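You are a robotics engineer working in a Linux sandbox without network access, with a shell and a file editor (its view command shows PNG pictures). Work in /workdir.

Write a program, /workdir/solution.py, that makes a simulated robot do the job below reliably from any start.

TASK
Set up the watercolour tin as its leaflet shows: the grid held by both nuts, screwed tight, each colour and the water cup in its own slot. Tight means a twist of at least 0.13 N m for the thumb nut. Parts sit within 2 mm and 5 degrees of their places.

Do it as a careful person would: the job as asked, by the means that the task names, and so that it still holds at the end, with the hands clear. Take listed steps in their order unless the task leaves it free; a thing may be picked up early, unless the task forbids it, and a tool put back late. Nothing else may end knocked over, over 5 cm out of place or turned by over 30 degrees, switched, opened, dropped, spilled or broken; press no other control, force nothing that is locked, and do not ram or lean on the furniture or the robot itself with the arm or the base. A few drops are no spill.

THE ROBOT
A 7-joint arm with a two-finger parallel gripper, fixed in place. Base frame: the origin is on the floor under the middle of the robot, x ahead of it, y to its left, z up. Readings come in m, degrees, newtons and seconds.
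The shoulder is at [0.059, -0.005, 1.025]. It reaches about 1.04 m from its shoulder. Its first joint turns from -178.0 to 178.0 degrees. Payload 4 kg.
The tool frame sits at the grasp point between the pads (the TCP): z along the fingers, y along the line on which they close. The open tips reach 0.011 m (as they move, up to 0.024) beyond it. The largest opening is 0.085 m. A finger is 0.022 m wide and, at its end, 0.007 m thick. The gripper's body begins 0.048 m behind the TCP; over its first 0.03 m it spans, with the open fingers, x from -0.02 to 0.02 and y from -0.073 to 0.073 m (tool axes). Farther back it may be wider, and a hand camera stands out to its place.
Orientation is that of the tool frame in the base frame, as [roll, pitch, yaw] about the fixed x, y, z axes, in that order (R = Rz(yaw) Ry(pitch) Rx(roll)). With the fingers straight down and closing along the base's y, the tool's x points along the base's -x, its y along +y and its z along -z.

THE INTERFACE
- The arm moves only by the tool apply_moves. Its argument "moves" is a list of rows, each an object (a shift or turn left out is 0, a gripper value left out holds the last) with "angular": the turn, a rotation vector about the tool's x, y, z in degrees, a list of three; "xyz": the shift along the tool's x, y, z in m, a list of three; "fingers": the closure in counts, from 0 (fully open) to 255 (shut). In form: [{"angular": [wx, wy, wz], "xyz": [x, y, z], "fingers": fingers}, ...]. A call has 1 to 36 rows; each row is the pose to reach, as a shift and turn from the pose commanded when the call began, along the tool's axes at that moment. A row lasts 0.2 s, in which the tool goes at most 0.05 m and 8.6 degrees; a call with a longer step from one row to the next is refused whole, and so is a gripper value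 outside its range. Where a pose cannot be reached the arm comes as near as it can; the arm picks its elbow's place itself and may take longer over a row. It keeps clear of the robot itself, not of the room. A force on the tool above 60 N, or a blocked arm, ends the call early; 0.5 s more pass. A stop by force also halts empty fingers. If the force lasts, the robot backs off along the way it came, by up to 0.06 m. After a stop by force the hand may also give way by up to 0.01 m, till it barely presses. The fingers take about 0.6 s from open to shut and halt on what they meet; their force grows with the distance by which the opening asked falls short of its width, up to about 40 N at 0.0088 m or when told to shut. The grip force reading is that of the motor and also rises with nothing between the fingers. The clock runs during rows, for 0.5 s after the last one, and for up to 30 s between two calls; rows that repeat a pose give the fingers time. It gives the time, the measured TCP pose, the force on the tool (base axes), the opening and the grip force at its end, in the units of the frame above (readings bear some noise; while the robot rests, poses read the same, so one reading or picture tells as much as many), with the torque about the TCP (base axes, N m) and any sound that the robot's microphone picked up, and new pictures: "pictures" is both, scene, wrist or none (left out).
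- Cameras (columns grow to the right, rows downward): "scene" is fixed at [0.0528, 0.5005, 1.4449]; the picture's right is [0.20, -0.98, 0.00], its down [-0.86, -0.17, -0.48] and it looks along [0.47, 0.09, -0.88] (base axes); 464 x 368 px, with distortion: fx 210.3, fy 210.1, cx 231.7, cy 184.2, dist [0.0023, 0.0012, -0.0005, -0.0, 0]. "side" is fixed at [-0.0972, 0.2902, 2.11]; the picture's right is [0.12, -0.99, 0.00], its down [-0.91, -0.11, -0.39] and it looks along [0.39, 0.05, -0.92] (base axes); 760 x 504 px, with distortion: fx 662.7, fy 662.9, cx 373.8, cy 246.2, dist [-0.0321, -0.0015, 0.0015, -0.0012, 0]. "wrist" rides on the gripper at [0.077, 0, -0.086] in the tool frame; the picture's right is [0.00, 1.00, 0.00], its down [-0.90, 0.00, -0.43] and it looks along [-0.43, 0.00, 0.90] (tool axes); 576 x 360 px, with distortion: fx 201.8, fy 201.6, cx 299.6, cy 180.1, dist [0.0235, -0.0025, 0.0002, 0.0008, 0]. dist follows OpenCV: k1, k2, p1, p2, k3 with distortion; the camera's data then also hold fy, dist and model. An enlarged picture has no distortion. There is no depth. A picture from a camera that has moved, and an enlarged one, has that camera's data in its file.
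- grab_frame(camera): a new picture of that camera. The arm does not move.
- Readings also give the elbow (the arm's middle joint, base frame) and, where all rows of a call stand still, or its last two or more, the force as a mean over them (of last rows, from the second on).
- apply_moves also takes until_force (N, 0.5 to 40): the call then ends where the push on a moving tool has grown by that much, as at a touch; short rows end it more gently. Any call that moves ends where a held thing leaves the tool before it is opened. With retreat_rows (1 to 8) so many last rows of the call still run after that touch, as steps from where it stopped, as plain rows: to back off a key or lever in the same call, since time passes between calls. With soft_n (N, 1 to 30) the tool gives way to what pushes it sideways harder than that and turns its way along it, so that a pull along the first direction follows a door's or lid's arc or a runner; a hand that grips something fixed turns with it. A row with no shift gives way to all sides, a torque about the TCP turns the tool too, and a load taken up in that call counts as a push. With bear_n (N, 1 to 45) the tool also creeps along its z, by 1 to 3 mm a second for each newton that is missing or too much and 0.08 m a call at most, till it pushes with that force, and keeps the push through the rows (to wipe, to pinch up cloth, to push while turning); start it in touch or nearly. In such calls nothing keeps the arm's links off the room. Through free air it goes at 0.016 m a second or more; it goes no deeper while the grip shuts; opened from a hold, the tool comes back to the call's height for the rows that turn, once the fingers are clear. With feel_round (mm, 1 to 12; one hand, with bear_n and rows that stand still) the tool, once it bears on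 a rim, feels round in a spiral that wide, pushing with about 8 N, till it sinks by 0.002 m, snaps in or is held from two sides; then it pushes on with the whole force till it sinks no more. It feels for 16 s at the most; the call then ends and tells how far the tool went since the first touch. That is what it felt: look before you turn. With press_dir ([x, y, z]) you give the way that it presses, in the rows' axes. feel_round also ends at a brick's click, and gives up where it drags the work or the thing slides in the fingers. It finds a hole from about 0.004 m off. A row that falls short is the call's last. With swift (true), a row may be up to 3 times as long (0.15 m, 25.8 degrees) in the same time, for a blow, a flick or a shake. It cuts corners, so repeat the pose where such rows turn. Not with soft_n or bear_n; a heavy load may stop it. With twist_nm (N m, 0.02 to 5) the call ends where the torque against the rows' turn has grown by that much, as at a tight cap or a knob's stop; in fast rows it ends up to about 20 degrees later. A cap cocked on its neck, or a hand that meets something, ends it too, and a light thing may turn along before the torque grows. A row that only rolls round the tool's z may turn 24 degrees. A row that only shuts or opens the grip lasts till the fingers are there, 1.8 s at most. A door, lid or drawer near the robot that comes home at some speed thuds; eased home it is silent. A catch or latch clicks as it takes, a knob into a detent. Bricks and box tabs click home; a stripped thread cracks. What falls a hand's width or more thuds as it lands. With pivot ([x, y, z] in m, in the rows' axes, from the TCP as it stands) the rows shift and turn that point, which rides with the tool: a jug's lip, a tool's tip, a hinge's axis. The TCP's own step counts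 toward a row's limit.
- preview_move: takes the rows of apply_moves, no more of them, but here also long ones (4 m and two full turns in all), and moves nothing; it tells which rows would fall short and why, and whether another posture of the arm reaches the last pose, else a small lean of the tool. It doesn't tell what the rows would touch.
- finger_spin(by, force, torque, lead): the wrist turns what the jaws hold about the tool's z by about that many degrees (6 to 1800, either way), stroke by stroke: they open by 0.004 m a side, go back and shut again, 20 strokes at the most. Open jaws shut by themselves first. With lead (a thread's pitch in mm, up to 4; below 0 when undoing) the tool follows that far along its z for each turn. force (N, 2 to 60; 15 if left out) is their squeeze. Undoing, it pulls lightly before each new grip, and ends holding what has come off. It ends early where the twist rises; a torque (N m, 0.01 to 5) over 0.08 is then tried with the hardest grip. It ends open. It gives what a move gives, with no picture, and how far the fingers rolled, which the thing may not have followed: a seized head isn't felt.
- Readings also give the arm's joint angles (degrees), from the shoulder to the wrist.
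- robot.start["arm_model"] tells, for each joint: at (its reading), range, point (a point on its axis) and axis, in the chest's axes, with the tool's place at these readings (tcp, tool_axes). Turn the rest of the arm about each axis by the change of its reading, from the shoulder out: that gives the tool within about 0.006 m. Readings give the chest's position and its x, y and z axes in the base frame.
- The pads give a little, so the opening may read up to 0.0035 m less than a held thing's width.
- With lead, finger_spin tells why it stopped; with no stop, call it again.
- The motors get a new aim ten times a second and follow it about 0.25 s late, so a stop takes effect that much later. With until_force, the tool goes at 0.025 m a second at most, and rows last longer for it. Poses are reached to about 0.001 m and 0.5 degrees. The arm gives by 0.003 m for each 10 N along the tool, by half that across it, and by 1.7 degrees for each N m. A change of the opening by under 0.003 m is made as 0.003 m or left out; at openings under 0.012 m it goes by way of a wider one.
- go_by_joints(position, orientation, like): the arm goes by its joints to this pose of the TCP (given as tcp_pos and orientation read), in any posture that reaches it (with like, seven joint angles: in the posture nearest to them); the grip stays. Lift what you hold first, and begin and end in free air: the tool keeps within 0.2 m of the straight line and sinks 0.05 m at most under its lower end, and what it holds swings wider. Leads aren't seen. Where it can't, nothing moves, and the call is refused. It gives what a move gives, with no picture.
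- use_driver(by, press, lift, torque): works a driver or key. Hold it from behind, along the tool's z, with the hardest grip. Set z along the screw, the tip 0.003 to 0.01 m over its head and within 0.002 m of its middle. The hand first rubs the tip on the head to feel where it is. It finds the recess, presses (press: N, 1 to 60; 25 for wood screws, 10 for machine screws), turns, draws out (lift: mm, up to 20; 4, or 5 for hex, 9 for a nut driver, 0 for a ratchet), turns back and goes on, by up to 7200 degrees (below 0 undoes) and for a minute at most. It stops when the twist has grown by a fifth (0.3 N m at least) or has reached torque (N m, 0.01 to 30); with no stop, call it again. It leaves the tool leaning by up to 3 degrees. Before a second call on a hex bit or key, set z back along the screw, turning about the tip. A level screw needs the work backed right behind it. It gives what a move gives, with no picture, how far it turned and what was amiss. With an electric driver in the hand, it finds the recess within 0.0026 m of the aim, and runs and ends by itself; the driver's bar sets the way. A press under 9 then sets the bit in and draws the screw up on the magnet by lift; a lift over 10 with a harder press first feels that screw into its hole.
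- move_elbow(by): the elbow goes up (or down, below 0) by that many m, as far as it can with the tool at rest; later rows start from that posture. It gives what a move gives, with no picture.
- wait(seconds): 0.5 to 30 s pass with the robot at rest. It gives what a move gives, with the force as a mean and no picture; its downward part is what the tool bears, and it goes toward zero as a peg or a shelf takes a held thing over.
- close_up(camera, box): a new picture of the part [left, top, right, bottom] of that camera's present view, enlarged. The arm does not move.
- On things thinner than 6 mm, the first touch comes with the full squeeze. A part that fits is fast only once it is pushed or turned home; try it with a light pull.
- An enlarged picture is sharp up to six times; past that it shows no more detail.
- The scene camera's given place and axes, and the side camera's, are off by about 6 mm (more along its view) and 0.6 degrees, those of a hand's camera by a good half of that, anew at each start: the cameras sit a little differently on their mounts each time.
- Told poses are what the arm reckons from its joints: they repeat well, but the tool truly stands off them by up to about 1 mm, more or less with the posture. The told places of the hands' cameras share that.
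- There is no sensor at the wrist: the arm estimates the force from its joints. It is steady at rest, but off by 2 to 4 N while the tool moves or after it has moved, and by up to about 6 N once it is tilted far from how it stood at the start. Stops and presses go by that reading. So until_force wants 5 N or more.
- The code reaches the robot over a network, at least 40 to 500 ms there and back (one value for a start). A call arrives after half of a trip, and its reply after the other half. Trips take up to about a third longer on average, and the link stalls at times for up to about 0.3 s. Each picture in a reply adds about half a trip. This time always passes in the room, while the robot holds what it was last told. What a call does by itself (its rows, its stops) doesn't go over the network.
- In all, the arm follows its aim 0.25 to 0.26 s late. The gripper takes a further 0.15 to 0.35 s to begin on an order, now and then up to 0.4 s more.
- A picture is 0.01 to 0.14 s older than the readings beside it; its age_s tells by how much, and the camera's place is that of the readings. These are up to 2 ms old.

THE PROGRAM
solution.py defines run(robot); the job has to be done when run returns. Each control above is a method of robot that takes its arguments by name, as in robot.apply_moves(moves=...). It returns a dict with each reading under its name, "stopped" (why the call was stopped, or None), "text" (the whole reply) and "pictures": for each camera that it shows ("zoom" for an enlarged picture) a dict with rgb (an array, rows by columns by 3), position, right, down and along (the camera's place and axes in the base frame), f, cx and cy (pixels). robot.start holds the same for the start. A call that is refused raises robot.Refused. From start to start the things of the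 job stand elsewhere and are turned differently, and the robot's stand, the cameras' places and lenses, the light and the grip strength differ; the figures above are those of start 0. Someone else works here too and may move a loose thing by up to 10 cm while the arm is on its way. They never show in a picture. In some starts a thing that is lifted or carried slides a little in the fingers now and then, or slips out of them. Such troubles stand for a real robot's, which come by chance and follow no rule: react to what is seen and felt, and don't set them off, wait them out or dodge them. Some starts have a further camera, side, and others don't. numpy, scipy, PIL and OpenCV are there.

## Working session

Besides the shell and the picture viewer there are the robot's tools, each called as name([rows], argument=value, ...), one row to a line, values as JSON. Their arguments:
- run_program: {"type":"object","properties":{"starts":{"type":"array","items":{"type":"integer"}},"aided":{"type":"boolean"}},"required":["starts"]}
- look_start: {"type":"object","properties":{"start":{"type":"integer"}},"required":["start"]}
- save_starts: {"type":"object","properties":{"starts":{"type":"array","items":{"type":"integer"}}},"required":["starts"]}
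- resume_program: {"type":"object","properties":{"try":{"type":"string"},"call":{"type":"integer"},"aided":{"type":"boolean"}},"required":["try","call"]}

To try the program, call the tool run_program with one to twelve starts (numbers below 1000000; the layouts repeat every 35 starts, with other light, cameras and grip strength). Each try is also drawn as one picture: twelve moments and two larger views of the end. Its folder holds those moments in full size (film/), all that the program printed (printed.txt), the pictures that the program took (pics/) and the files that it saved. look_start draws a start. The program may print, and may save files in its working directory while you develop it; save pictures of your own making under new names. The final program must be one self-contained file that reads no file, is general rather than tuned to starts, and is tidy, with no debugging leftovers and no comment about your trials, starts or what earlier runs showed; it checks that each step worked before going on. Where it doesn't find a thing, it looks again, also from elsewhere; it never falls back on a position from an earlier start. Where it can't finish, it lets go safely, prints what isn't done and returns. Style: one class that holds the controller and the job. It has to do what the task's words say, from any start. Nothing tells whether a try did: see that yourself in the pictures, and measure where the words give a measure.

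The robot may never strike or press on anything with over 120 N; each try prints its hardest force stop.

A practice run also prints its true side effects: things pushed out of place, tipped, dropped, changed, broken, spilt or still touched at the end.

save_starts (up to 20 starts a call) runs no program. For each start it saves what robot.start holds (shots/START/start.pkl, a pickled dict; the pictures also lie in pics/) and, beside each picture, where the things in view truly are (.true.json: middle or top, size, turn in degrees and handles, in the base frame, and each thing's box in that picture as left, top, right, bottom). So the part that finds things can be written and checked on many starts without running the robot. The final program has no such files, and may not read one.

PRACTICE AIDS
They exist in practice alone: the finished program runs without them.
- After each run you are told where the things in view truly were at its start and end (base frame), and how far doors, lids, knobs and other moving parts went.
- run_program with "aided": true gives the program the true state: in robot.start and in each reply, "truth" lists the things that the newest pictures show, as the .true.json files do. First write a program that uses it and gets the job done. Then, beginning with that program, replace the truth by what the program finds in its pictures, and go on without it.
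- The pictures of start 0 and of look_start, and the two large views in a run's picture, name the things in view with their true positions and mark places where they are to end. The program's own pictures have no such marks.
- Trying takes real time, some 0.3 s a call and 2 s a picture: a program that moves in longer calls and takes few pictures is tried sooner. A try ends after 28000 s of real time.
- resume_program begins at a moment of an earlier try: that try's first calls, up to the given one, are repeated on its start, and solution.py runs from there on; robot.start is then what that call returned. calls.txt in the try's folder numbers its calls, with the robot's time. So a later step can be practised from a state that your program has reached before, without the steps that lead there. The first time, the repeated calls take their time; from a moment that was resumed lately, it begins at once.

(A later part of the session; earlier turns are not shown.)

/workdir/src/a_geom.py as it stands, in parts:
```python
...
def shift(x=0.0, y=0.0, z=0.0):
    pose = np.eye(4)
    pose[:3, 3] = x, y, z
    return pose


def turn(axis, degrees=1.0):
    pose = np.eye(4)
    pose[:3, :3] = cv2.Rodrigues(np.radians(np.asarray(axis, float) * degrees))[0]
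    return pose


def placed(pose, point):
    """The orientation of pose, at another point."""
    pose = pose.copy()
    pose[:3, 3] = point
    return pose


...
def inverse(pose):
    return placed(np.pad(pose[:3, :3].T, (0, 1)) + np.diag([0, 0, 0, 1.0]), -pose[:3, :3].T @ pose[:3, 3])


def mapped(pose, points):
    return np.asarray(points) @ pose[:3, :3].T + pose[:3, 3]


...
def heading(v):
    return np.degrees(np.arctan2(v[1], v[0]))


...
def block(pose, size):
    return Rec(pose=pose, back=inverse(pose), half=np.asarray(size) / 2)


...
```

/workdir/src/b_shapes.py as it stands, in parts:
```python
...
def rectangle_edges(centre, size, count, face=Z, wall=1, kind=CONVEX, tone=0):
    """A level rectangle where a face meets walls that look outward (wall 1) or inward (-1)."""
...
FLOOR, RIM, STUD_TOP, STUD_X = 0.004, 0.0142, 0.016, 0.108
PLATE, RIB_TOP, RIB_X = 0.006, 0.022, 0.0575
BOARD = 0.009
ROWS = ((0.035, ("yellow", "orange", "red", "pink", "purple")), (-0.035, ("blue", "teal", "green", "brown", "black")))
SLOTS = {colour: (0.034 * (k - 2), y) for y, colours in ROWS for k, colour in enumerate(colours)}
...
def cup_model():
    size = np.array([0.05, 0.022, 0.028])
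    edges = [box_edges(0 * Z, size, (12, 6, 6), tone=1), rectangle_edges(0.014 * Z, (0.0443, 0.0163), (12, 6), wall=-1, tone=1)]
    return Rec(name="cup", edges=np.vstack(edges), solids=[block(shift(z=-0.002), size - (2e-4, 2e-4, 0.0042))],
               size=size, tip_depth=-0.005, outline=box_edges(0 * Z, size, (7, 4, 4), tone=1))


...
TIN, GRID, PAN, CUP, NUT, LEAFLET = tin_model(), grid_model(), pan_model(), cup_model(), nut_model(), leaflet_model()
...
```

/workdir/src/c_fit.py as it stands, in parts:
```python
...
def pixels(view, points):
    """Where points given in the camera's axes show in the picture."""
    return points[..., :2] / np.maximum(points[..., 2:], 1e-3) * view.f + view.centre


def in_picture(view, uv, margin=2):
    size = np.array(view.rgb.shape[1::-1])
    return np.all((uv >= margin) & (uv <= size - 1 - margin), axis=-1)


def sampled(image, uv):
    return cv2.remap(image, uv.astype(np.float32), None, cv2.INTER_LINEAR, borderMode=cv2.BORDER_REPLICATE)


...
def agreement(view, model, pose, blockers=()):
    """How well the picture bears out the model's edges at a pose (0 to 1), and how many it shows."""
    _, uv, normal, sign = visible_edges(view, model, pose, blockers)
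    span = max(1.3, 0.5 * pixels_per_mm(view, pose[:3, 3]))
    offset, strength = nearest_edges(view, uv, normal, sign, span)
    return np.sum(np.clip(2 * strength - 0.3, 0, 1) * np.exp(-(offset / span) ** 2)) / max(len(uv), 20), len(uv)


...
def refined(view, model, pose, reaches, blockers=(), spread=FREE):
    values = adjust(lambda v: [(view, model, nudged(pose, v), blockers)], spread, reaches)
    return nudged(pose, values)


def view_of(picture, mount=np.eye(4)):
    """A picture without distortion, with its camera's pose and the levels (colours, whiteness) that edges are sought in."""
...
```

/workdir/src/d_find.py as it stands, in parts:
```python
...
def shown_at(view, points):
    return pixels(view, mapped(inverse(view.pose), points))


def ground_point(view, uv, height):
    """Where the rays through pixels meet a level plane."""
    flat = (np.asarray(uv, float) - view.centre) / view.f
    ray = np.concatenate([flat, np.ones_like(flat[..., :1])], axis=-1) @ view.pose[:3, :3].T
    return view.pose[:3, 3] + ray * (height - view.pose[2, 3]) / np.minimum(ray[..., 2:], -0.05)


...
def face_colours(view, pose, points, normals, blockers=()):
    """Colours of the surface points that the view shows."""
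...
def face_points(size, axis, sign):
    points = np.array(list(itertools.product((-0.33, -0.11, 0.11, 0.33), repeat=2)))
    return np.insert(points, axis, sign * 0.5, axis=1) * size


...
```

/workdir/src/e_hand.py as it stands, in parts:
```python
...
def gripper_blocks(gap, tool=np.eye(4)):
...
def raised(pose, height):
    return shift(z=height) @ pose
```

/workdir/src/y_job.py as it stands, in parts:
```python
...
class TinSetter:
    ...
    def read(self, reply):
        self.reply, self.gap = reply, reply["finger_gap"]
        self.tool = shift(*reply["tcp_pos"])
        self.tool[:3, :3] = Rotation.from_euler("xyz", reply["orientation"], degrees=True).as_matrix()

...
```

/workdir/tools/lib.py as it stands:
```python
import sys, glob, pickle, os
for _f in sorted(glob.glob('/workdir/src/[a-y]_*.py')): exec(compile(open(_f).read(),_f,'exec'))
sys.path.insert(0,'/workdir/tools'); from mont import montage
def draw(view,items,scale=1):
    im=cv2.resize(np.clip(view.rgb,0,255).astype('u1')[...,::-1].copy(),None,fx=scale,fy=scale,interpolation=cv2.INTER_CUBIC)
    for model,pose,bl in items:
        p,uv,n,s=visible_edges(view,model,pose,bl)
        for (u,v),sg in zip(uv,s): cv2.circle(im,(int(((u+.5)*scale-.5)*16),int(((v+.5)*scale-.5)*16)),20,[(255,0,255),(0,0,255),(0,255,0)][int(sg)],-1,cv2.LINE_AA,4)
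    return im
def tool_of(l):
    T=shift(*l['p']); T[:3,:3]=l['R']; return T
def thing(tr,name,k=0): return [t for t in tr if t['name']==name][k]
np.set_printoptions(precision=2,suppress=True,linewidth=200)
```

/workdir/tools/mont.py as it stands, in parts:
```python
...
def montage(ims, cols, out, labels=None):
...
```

```bash
cd /workdir; python3 - <<'EOF'
import pickle,numpy as np
for k in range(35):
    s=pickle.load(open(f'shots/{k}/start.pkl','rb'))
    p=np.array(s['tcp_pos']); print(k,s['tcp_pos'],s['orientation'],'az %.0f r %.2f'%(np.degrees(np.arctan2(p[1],p[0]-.06)),np.hypot(p[0]-.06,p[1])),s['chest position'],np.round(s['joint angles']).astype(int),list(s['pictures']))
EOF
```

```text
0 [0.4261, 0.148, 1.0165] [179.9, 0.1, -180.0] az 22 r 0.39 [-0.0001, 0.0, 1.0247] [-16  21 -51  95  17  72 141] ['scene', 'wrist', 'side']
1 [0.4592, 0.0912, 1.0839] [180.0, 0.0, -180.0] az 13 r 0.41 [-0.0001, 0.0001, 1.0248] [-32  27 -70  82  26  88 142] ['scene', 'wrist', 'side']
2 [0.4602, 0.0052, 1.0282] [179.9, 0.0, -180.0] az 1 r 0.40 [0.0, 0.0001, 1.0248] [-47  49 -98  92  48  95 130] ['scene', 'wrist', 'side']
3 [0.5241, 0.1435, 1.0029] [-180.0, 0.0, 180.0] az 17 r 0.49 [0.0001, 0.0, 1.0247] [-11  34 -48  80  25  78 142] ['scene', 'wrist', 'side']
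4 [0.2177, 0.4052, 0.9834] [179.9, 0.1, -180.0] az 69 r 0.43 [0.0001, -0.0002, 1.0249] [ 65  20  -5  93   2  66 109] ['scene', 'wrist', 'side']
5 [0.5058, 0.0109, 1.0412] [180.0, 0.0, 180.0] az 1 r 0.45 [0.0, 0.0001, 1.0248] [-37  33 -66  82  30  84 151] ['scene', 'wrist', 'side']
6 [0.4878, -0.135, 1.0735] [-180.0, 0.0, -180.0] az -18 r 0.45 [0.0, -0.0001, 1.0248] [   2   20   29   79  -10   84 -153] ['scene', 'wrist', 'side']
7 [0.5431, -0.0217, 0.9964] [180.0, 0.1, -180.0] az -3 r 0.48 [-0.0001, 0.0001, 1.0248] [  24   30   44   83  -21   75 -159] ['scene', 'wrist', 'side']
8 [0.4806, 0.2542, 1.0373] [180.0, 0.1, 180.0] az 31 r 0.49 [-0.0, -0.0001, 1.0247] [ 18  27 -21  74  10  80 141] ['scene', 'wrist', 'side']
9 [0.2221, 0.4659, 0.9794] [-180.0, 0.0, 180.0] az 71 r 0.49 [0.0001, -0.0, 1.0249] [ 67  28  -6  82   3  70 107] ['scene', 'wrist', 'side']
10 [0.4426, 0.1203, 1.0248] [179.8, 0.1, 179.9] az 17 r 0.40 [0.0001, -0.0001, 1.0248] [-24  24 -59  93  21  75 141] ['scene', 'wrist', 'side']
11 [0.3172, 0.3584, 1.0089] [179.9, 0.1, -179.9] az 54 r 0.44 [-0.0, 0.0001, 1.0247] [ 53  20  -1  89   1  71 125] ['scene', 'wrist', 'side']
12 [0.1369, 0.4391, 0.9845] [-180.0, 0.0, 180.0] az 80 r 0.45 [-0.0, 0.0, 1.0248] [76 22 -5 91  2 67 98] ['scene', 'wrist', 'side']
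13 [0.4435, 0.1844, 1.0464] [-179.9, -0.1, 180.0] az 26 r 0.43 [0.0, 0.0, 1.0249] [ -1  21 -38  86  13  78 142] ['scene', 'wrist', 'side']
14 [0.3073, 0.3426, 1.0537] [180.0, -0.2, -180.0] az 54 r 0.42 [0.0001, -0.0001, 1.0248] [ 53  16  -2  86   0  78 126] ['scene', 'wrist', 'side']
15 [0.3547, 0.303, 1.0062] [179.9, -0.1, 179.9] az 46 r 0.42 [0.0001, 0.0003, 1.0248] [ 45  18  -1  93   0  70 134] ['scene', 'wrist', 'side']
16 [0.4244, 0.339, 0.991] [-180.0, 0.0, 180.0] az 43 r 0.50 [0.0001, -0.0, 1.0247] [ 42  28  -1  80   0  72 137] ['scene', 'wrist', 'side']
17 [0.2319, 0.3972, 1.0623] [179.9, 0.1, -180.0] az 67 r 0.43 [0.0001, -0.0, 1.0248] [ 66  17  -1  83   0  80 113] ['scene', 'wrist', 'side']
18 [0.4703, 0.273, 1.0408] [-180.0, 0.1, -180.0] az 34 r 0.49 [-0.0, 0.0002, 1.025] [ 23  27 -17  74   8  80 140] ['scene', 'wrist', 'side']
19 [0.472, 0.1448, 1.0621] [-180.0, 0.0, -180.0] az 19 r 0.44 [0.0, -0.0, 1.0248] [-12  24 -47  81  18  82 144] ['scene', 'wrist', 'side']
20 [0.4896, 0.0763, 1.008] [179.9, 0.1, -180.0] az 10 r 0.44 [-0.0001, -0.0, 1.0249] [-24  28 -53  89  23  74 149] ['scene', 'wrist', 'side']
21 [0.4721, 0.1875, 1.0191] [180.0, -0.1, -179.9] az 24 r 0.45 [-0.0, -0.0, 1.0249] [ -2  26 -41  84  18  76 140] ['scene', 'wrist', 'side']
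22 [0.3258, 0.4032, 1.0038] [-180.0, 0.1, -180.0] az 57 r 0.48 [-0.0001, 0.0, 1.0247] [ 57  26   1  81   0  73 124] ['scene', 'wrist', 'side']
23 [0.1443, 0.4366, 1.0692] [180.0, 0.0, 179.9] az 79 r 0.44 [-0.0002, 0.0002, 1.0248] [ 82  18   4  80  -1  82 102] ['scene', 'wrist', 'side']
24 [0.4602, 0.0056, 1.0268] [179.9, 0.0, 179.9] az 1 r 0.40 [0.0001, -0.0001, 1.0247] [-47  49 -98  92  48  94 130] ['scene', 'wrist', 'side']
25 [0.1405, 0.4908, 0.9862] [180.0, 0.0, 180.0] az 81 r 0.50 [-0.0001, -0.0001, 1.0247] [80 28 -2 80  1 72 99] ['scene', 'wrist', 'side']
26 [0.4661, 0.0835, 1.0429] [-180.0, 0.0, -180.0] az 12 r 0.41 [-0.0001, 0.0001, 1.0248] [-29  26 -62  88  24  80 146] ['scene', 'wrist', 'side']
27 [0.4509, -0.225, 1.0633] [180.0, 0.0, -180.0] az -30 r 0.45 [-0.0001, -0.0002, 1.0247] [  -6   21   36   80  -13   82 -138] ['scene', 'wrist', 'side']
28 [0.4675, -0.1353, 1.0294] [180.0, 0.0, -180.0] az -18 r 0.43 [0.0001, -0.0001, 1.0246] [  16   22   49   90  -17   76 -145] ['scene', 'wrist', 'side']
29 [0.4588, -0.0355, 1.0546] [-180.0, 0.1, 179.9] az -5 r 0.40 [0.0001, 0.0002, 1.0248] [122 -44  81  92  44  95 140] ['scene', 'wrist', 'side']
30 [0.265, 0.4315, 0.9815] [180.0, 0.0, 180.0] az 65 r 0.48 [-0.0001, 0.0, 1.025] [ 64  26   0  85   0  69 116] ['scene', 'wrist', 'side']
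31 [0.4554, 0.2681, 1.0696] [180.0, 0.0, 180.0] az 34 r 0.48 [0.0001, 0.0001, 1.0248] [ 24  24 -17  72   7  84 140] ['scene', 'wrist', 'side']
32 [0.4791, 0.2569, 0.9978] [180.0, 0.0, -180.0] az 32 r 0.49 [0.0001, 0.0, 1.0249] [ 18  29 -22  80  11  74 140] ['scene', 'wrist', 'side']
33 [0.5366, -0.0838, 0.9784] [179.9, 0.0, -179.9] az -10 r 0.48 [0.0001, -0.0002, 1.0249] [  18   31   45   85  -22   73 -150] ['scene', 'wrist', 'side']
34 [0.1501, 0.4345, 1.0524] [180.0, 0.0, 180.0] az 78 r 0.44 [-0.0, 0.0001, 1.0246] [ 76  19  -3  82   1  79 101] ['scene', 'wrist', 'side']
```

```bash
cd /workdir; cat > src/g_search.py <<'EOF'


# ---------------------------------------------------------------- finding the large things

PLAN_STEP = 0.002


def light_rectangles(view):
    """Light four-cornered patches, as they would lie a metre below the camera: middle, length, width and heading."""
    light = view.levels[..., 3]
    for level in np.linspace(0.45, 0.92, 8) * np.percentile(light, 99.8):
        for contour in cv2.findContours((light > level).astype(np.uint8), cv2.RETR_LIST, cv2.CHAIN_APPROX_NONE)[0]:
            if cv2.contourArea(contour) > 250:
                outline = ground_point(view, contour[:, 0], view.pose[2, 3] - 1)[:, :2].astype(np.float32)
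                middle, (length, width), yaw = cv2.minAreaRect(outline)
                if cv2.contourArea(outline) > 0.85 * length * width:
                    yield np.array(middle), max(length, width), min(length, width), yaw + 90 * (width > length)


def facing(pose, shoulder):
    """Of the two ways to read a symmetric thing's pose, the one whose y leads away from the robot."""
    return pose if pose[:3, 1] @ (pose[:3, 3] - shoulder) > 0 else pose @ turn(Z, 180)


def find_tin(view, shoulder):
    """The tin's pose from its white floor and dark rim, or None."""
    eye, best = view.pose[:3, 3], (0.6, None)
    for middle, length, width, yaw in light_rectangles(view):
        scale = 0.414 / (length + width)
        point = eye + scale * (np.r_[middle, eye[2] - 1] - eye) - FLOOR * Z
        if 1.7 < length / width < 2.2 and np.linalg.norm(point - shoulder) < 1.1:
            pose = refined(view, TIN, placed(turn(Z, yaw), point), (8, 6, 4, 2), view.hand, (15, 15, 15, 0.01, 0.01, 4))
            best = max(best, (agreement(view, TIN, pose, view.hand)[0], facing(pose, shoulder)), key=lambda b: b[0])
    return best[1]


def plan_of(view, frame):
    """The picture as seen from straight above on the level of a frame, and the plan's middle cell."""
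    xs, ys = np.meshgrid(np.arange(-400, 401), np.arange(-250, 251))
    uv = shown_at(view, mapped(frame, np.dstack([xs, ys, 0 * xs]) * PLAN_STEP))
    return sampled(view.rgb, uv) * in_picture(view, uv)[..., None]


def best_match(plan, frame, patches, yaws):
    """Where a pattern of weighted rectangles (x, y, length, width, weight) fits a plan best: pose and score."""
    best = (-np.inf, None)
    for yaw in yaws:
        pattern = np.zeros((261, 261), np.float32)
        for x, y, length, width, weight in patches:
            outline = mapped(turn(Z, yaw), np.array([(1, 1, 0), (1, -1, 0), (-1, -1, 0), (-1, 1, 0)]) * (length / 2, width / 2, 0) + (x, y, 0))
            cv2.fillConvexPoly(pattern, np.rint((outline[:, :2] / PLAN_STEP + 130) * 16).astype(np.int32), weight, shift=4)
        pattern /= np.where(pattern > 0, pattern[pattern > 0].sum(), -pattern[pattern < 0].sum())
        _, score, _, cell = cv2.minMaxLoc(cv2.filter2D(plan.astype(np.float32), -1, pattern, borderType=cv2.BORDER_CONSTANT))
        offset = (np.array(cell) - np.array(plan.shape[::-1]) // 2) * PLAN_STEP
        best = max(best, (score, frame @ shift(*offset) @ turn(Z, yaw)), key=lambda b: b[0])
    return best[1], best[0]


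def tint(rgb):
    """Colour without brightness: red against blue, and green against the two."""
    red, green, blue = np.moveaxis(np.log(np.asarray(rgb) + 8), -1, 0)
    return np.stack([red - blue, 2 * green - red - blue], axis=-1)


def woodiness(rgb, white):
    warmth = tint(rgb / white * white.mean())[..., 0]
    return np.clip((warmth - 0.15) / 0.15, 0, 1) * np.clip((1.2 - warmth) / 0.2, 0, 1) * (rgb.max(-1) > 40)


def find_grid(view, tin):
    """The loose grid's pose, or None. It is the grey plate through whose slots the board shows."""
    frame = raised(tin, BOARD + PLATE)
    slots = [(x, y, 0.02, 0.034, 1) for x, y in SLOTS.values()]
    pose, _ = best_match(woodiness(plan_of(view, frame), view.white), frame, [(0, 0, 0.25, 0.122, -1)] + slots, range(-90, 90, 4))
    pose = refined(view, GRID, raised(pose, -PLATE), (6, 4, 3, 2), view.hand, LEVEL)
    return pose if agreement(view, GRID, pose, view.hand)[0] > 0.55 else None


def find_boards(view, tin, grid):
    """The two boards, as blocks."""
    frame = raised(tin, BOARD)
    wood, boards = woodiness(plan_of(view, frame), view.white), []
    for length, width in BOARD_SIZES:
        patches = [(0, 0, length + 0.03, width + 0.03, -1), (0, 0, length, width, 1)]
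        pose, score = best_match(wood, frame, patches, range(-40, 41, 2))
        if score > 0.3:
            edges = Rec(edges=rectangle_edges(0 * Z, (length, width), (30, 30)), solids=[])
            pose = refined(view, edges, pose, (4, 3, 2), view.hand, LEVEL)
            boards.append(block(raised(pose, -BOARD / 2), (length, width, BOARD)))
            outline = mapped(inverse(frame) @ pose, [(length * a, width * b, 0) for a, b in ((0.5, 0.5), (0.5, -0.5), (-0.5, -0.5), (-0.5, 0.5))])
            cv2.fillConvexPoly(wood, np.rint(outline[:, :2] / PLAN_STEP + (400, 250)).astype(np.int32), 0)
    return boards


def find_leaflet(view, tin):
    """The pose of the leaflet's foot: a long step from the table to white card behind the tin."""
    light = np.log(plan_of(view, tin).min(2) + 10)
    step = np.clip(np.roll(light, -2, axis=0) - np.roll(light, 2, axis=0), 0, 0.15) / 0.15
    step[:250 + int(0.085 / PLAN_STEP)] = 0
    pose, score = best_match(step, tin, [(0, -0.02, 0.42, 0.03, -1), (0, 0, 0.42, 0.003, 1)], range(-40, 41))
    return pose if score > 0.35 else None


# ---------------------------------------------------------------- spotting small things

def covered(view, solids):
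    """A mask of where blocks show in a picture."""
    mask = np.zeros(view.rgb.shape[:2], np.uint8)
    for solid in solids:
        points = mapped(inverse(view.pose) @ solid.pose, np.array(list(itertools.product((1, -1), repeat=3))) * solid.half)
        outline = np.clip(pixels(view, points), -3000, 3000).astype(np.int32)
        cv2.fillConvexPoly(mask, cv2.convexHull(outline), 1)
    return mask > 0


def oddness(view, table, wood, scale):
    """How much each pixel (0 to 1) differs from table and wood, by its tint or by being white."""
    colour, ends = tint(view.rgb), tint(np.array([table, wood]))
    share = np.clip((colour - ends[0]) @ (ends[1] - ends[0]) / np.sum((ends[1] - ends[0]) ** 2), 0, 1.25)
    coloured = np.linalg.norm(colour - ends[0] - share[..., None] * (ends[1] - ends[0]), axis=2)
    light, size = np.log(view.levels[..., 3] + 10), int(22 * scale) * 2 + 1
    white = cv2.morphologyEx(light, cv2.MORPH_TOPHAT, np.ones((size, size)))
    bright = view.rgb.max(2) > 0.35 * np.median(view.rgb.max(2))
    return np.maximum(np.clip((coloured - 0.12) / 0.15, 0, 1), np.clip((white - 0.17) / 0.15, 0, 1)) * bright


def spots(odd, scale):
    """Pixels where something small stands out, the clearest first."""
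    odd = odd.astype(np.float32)
    peaks = cv2.GaussianBlur(odd, (0, 0), 7 * scale) - 1.3 * cv2.GaussianBlur(odd, (0, 0), 22 * scale)
    size = int(9 * scale) * 2 + 1
    rows, columns = np.nonzero((peaks > 0.07) & (peaks >= cv2.dilate(peaks, np.ones((size, size)))))
    return np.c_[columns, rows][np.argsort(-peaks[rows, columns])]
EOF
python3 - <<'EOF'
s=open('/workdir/src/b_shapes.py').read()
s=s.replace("BOARD = 0.009\n","BOARD, BOARD_SIZES = 0.009, ((0.24, 0.27), (0.28, 0.2))\n")
s=s.replace("solids=[block(shift(z=-0.002), size - (2e-4, 2e-4, 0.0042))]","solids=[block(shift(), size - 2e-4)]")
open('/workdir/src/b_shapes.py','w').write(s)
EOF
cat > tools/t3.py <<'EOF'
exec(open('/workdir/tools/lib.py').read())
import json,time
S=np.array([.06,0,1.025])
for k in range(35):
    s=pickle.load(open(f'shots/{k}/start.pkl','rb')); out=[]
    t=None
    for c in ('side','scene','wrist'):
        for x in json.load(open(f'shots/{k}/pics/000_{c}.true.json'))['things']:
            if x['name']=='studio paint tin': t=x
    for c,p in s['pictures'].items():
        v=view_of(p); v.hand=[]; T=find_tin(v,S)
        out.append(c+' '+('-' if T is None else str(np.round((T[:3,3]-t['centre'])*1000+[0,0,9]).astype(int))+' %.0f'%(heading(T[:3,0])-t['yaw'])))
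    print(k,'az %.0f'%heading(t['centre']-S),t['yaw'],out)
ims=[]
for d in sorted(glob.glob('runs/008*')):
    D=pickle.load(open(d+'/log.pkl','rb')); l=D['log'][0]; tr=D['truth']; v=view_of(l['pic']); v.hand=gripper_blocks(OPEN,tool_of(l))
    t0=time.time(); T=find_tin(v,S); t=thing(tr,'studio paint tin')
    v.white=np.median(face_colours(v,T,face_points((.35,.17,.008),2,1),Z),0)
    G=find_grid(v,T); B=find_boards(v,T,G); Lf=find_leaflet(v,T); g=thing(tr,'pan grid')
    print(d,(T[:3,3]-t['centre'])*1000+[0,0,9],v.white,(G[:3,3]-g['centre'])*1000+[0,0,11],len(B),None if Lf is None else (inverse(T)@Lf)[:2,3],time.time()-t0)
    ims.append(draw(v,[(TIN,T,v.hand),(GRID,G,[])]+([(LEAFLET,Lf,[])] if Lf is not None else [])+[(Rec(edges=rectangle_edges(BOARD/2*Z,2*b.half,(20,20)),solids=[]),b.pose,[]) for b in B],1.3))
    m=cv2.resize(covered(v,v.hand).astype('u1'),ims[-1].shape[1::-1])>0; ims[-1][m,2]+=50
montage(ims,3,'view/m1.png')
EOF
python3 tools/t3.py
```

```text
0 az 53 -44.0 ['scene [-3  5  0] 0', 'wrist [-1  4  1] -0', 'side [0 4 3] 1']
1 az 43 -45.0 ['scene [4 5 8] -0', 'wrist [-6  4  1] 0', 'side [-6  2  3] -0']
2 az 47 -48.0 ['scene [-1  9 -6] 1', 'wrist -', 'side [2 0 1] 0']
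3 az 57 -44.0 ['scene -', 'wrist -', 'side [ 3 10  9] -0']
4 az 53 -56.0 ['scene [-1 -1 -4] -1', 'wrist [ 3 -5 -1] -0', 'side [  6 -11  -8] -0']
5 az 37 -45.0 ['scene [3 6 0] 0', 'wrist [ 0 -5 -7] -0', 'side [ 3 -6 -1] 0']
6 az 48 -45.0 ['scene [-1  4  7] 0', 'wrist -', 'side [3 4 0] 0']
7 az 48 -45.0 ['scene [ 2 -7  0] -0', 'wrist -', 'side [2 4 2] 0']
8 az 53 -45.0 ['scene -', 'wrist [-1 -3 -2] -0', 'side [ 2  2 -1] 0']
9 az 48 -45.0 ['scene [ 1  1 -2] 1', 'wrist [-1 -1  1] -0', 'side [-1  4 -1] 0']
10 az 43 -45.0 ['scene [-23   0   9] 0', 'wrist [-3  0 -3] -0', 'side [ 0 -3  0] -1']
11 az 42 -50.0 ['scene [-4 -4 10] -1', 'wrist [ 4  3 -1] 1', 'side [-2  1  0] 0']
12 az 53 -43.0 ['scene [ 4 -3 -1] 0', 'wrist [-5 -3  6] -0', 'side [-8  3  0] -0']
13 az 48 -49.0 ['scene [ 5 -1  3] 0', 'wrist [-1  1 -5] 0', 'side [-2  2  9] 0']
14 az 48 -45.0 ['scene [-2 -9 -8] -0', 'wrist [ 1 -1 -3] -0', 'side -']
15 az 42 -45.0 ['scene [ -3 -10   0] -0', 'wrist [ 0 -1 -8] 0', 'side -']
16 az 37 -45.0 ['scene [-5 -3 11] -0', 'wrist [-1  2 -1] 0', 'side -']
17 az 42 -45.0 ['scene [10 -8  7] 0', 'wrist [ 1 -1  4] 0', 'side [ 0 -2 -4] 0']
18 az 48 -48.0 ['scene [  1 -15 -11] 0', 'wrist [ 2 -5  4] -0', 'side [-2  5 -1] 0']
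19 az 58 -45.0 ['scene [-12  -4  10] 1', 'wrist [-4 -2  2] 0', 'side [-5  5 -2] -0']
20 az 49 -41.0 ['scene [ 3  3 -6] 0', 'wrist -', 'side [-5 -3 -1] -0']
21 az 60 -45.0 ['scene [ 0 -9  3] 0', 'wrist -', 'side [ 6 -6  6] 0']
22 az 59 -45.0 ['scene [ 8  3 21] 0', 'wrist [-3  0 -3] 0', 'side -']
23 az 48 -47.0 ['scene [ 5 -4  2] -0', 'wrist [1 3 8] -0', 'side [-7  6  1] -0']
24 az 42 -45.0 ['scene [ 1  5 -2] 0', 'wrist [-3  1  1] -0', 'side [8 4 9] 0']
25 az 59 -44.0 ['scene [ 1  2 13] -0', 'wrist [-1 -6  5] -0', 'side -']
26 az 43 -41.0 ['scene [-4 -9 15] -0', 'wrist [-5  1 10] -1', 'side [-4  5  4] 0']
27 az 42 -45.0 ['scene [-4 -7 -4] -1', 'wrist -', 'side [-5 -1  6] -0']
28 az 37 -45.0 ['scene [ 2  1 12] -1', 'wrist -', 'side [ 2 -2 -7] -0']
29 az 23 -93.0 ['scene [13  4 23] 0', 'wrist [ 5 -5 -4] -0', 'side [-1  5  3] -0']
30 az 59 -45.0 ['scene [  8 -12   3] 0', 'wrist [ 0 -3  5] 0', 'side -']
31 az 42 -50.0 ['scene [-6 -6 18] -1', 'wrist [-2 -1  3] 0', 'side -']
32 az 65 -45.0 ['scene [ 1 -4  2] 1', 'wrist -', 'side [-4 -1  5] 1']
33 az 48 -45.0 ['scene [ 9  4 -1] 0', 'wrist -', 'side [-5 -1  1] -0']
34 az 48 -45.0 ['scene [5 4 6] 0', 'wrist [-5 -2  5] -0', 'side [-6  4  1] 0']
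runs/008_start16 [-0.47  2.29 -1.15] [254.9  254.78 246.97] [-1.24  2.24 -2.35] 2 [0.01 0.15] 7.251827716827393
runs/008_start20 [ 1.69 -1.89  0.05] [217.52 211.01 202.2 ] [ 0.09 -1.5  -4.88] 2 [0.04 0.19] 7.571535110473633
runs/008_start22 [ 2.29 -0.17 -1.39] [202.41 203.34 192.68] [ 1.81  1.69 -5.8 ] 2 [-0.    0.18] 6.566002130508423
runs/008_start29 [-3.91  2.41 -3.42] [229.29 241.31 243.71] [-2.94  1.17 -4.17] 2 [-0.03  0.15] 7.8049116134643555
runs/008_start4 [-5.9  -1.27 -2.56] [213.02 208.7  200.09] [-5.79 -0.4  -3.74] 2 [-0.    0.14] 7.190160512924194
runs/008_start8 [-0.88  3.63  0.9 ] [244.3  241.37 230.29] [-0.86  4.69  0.33] 2 [0.01 0.17] 7.197945594787598
```

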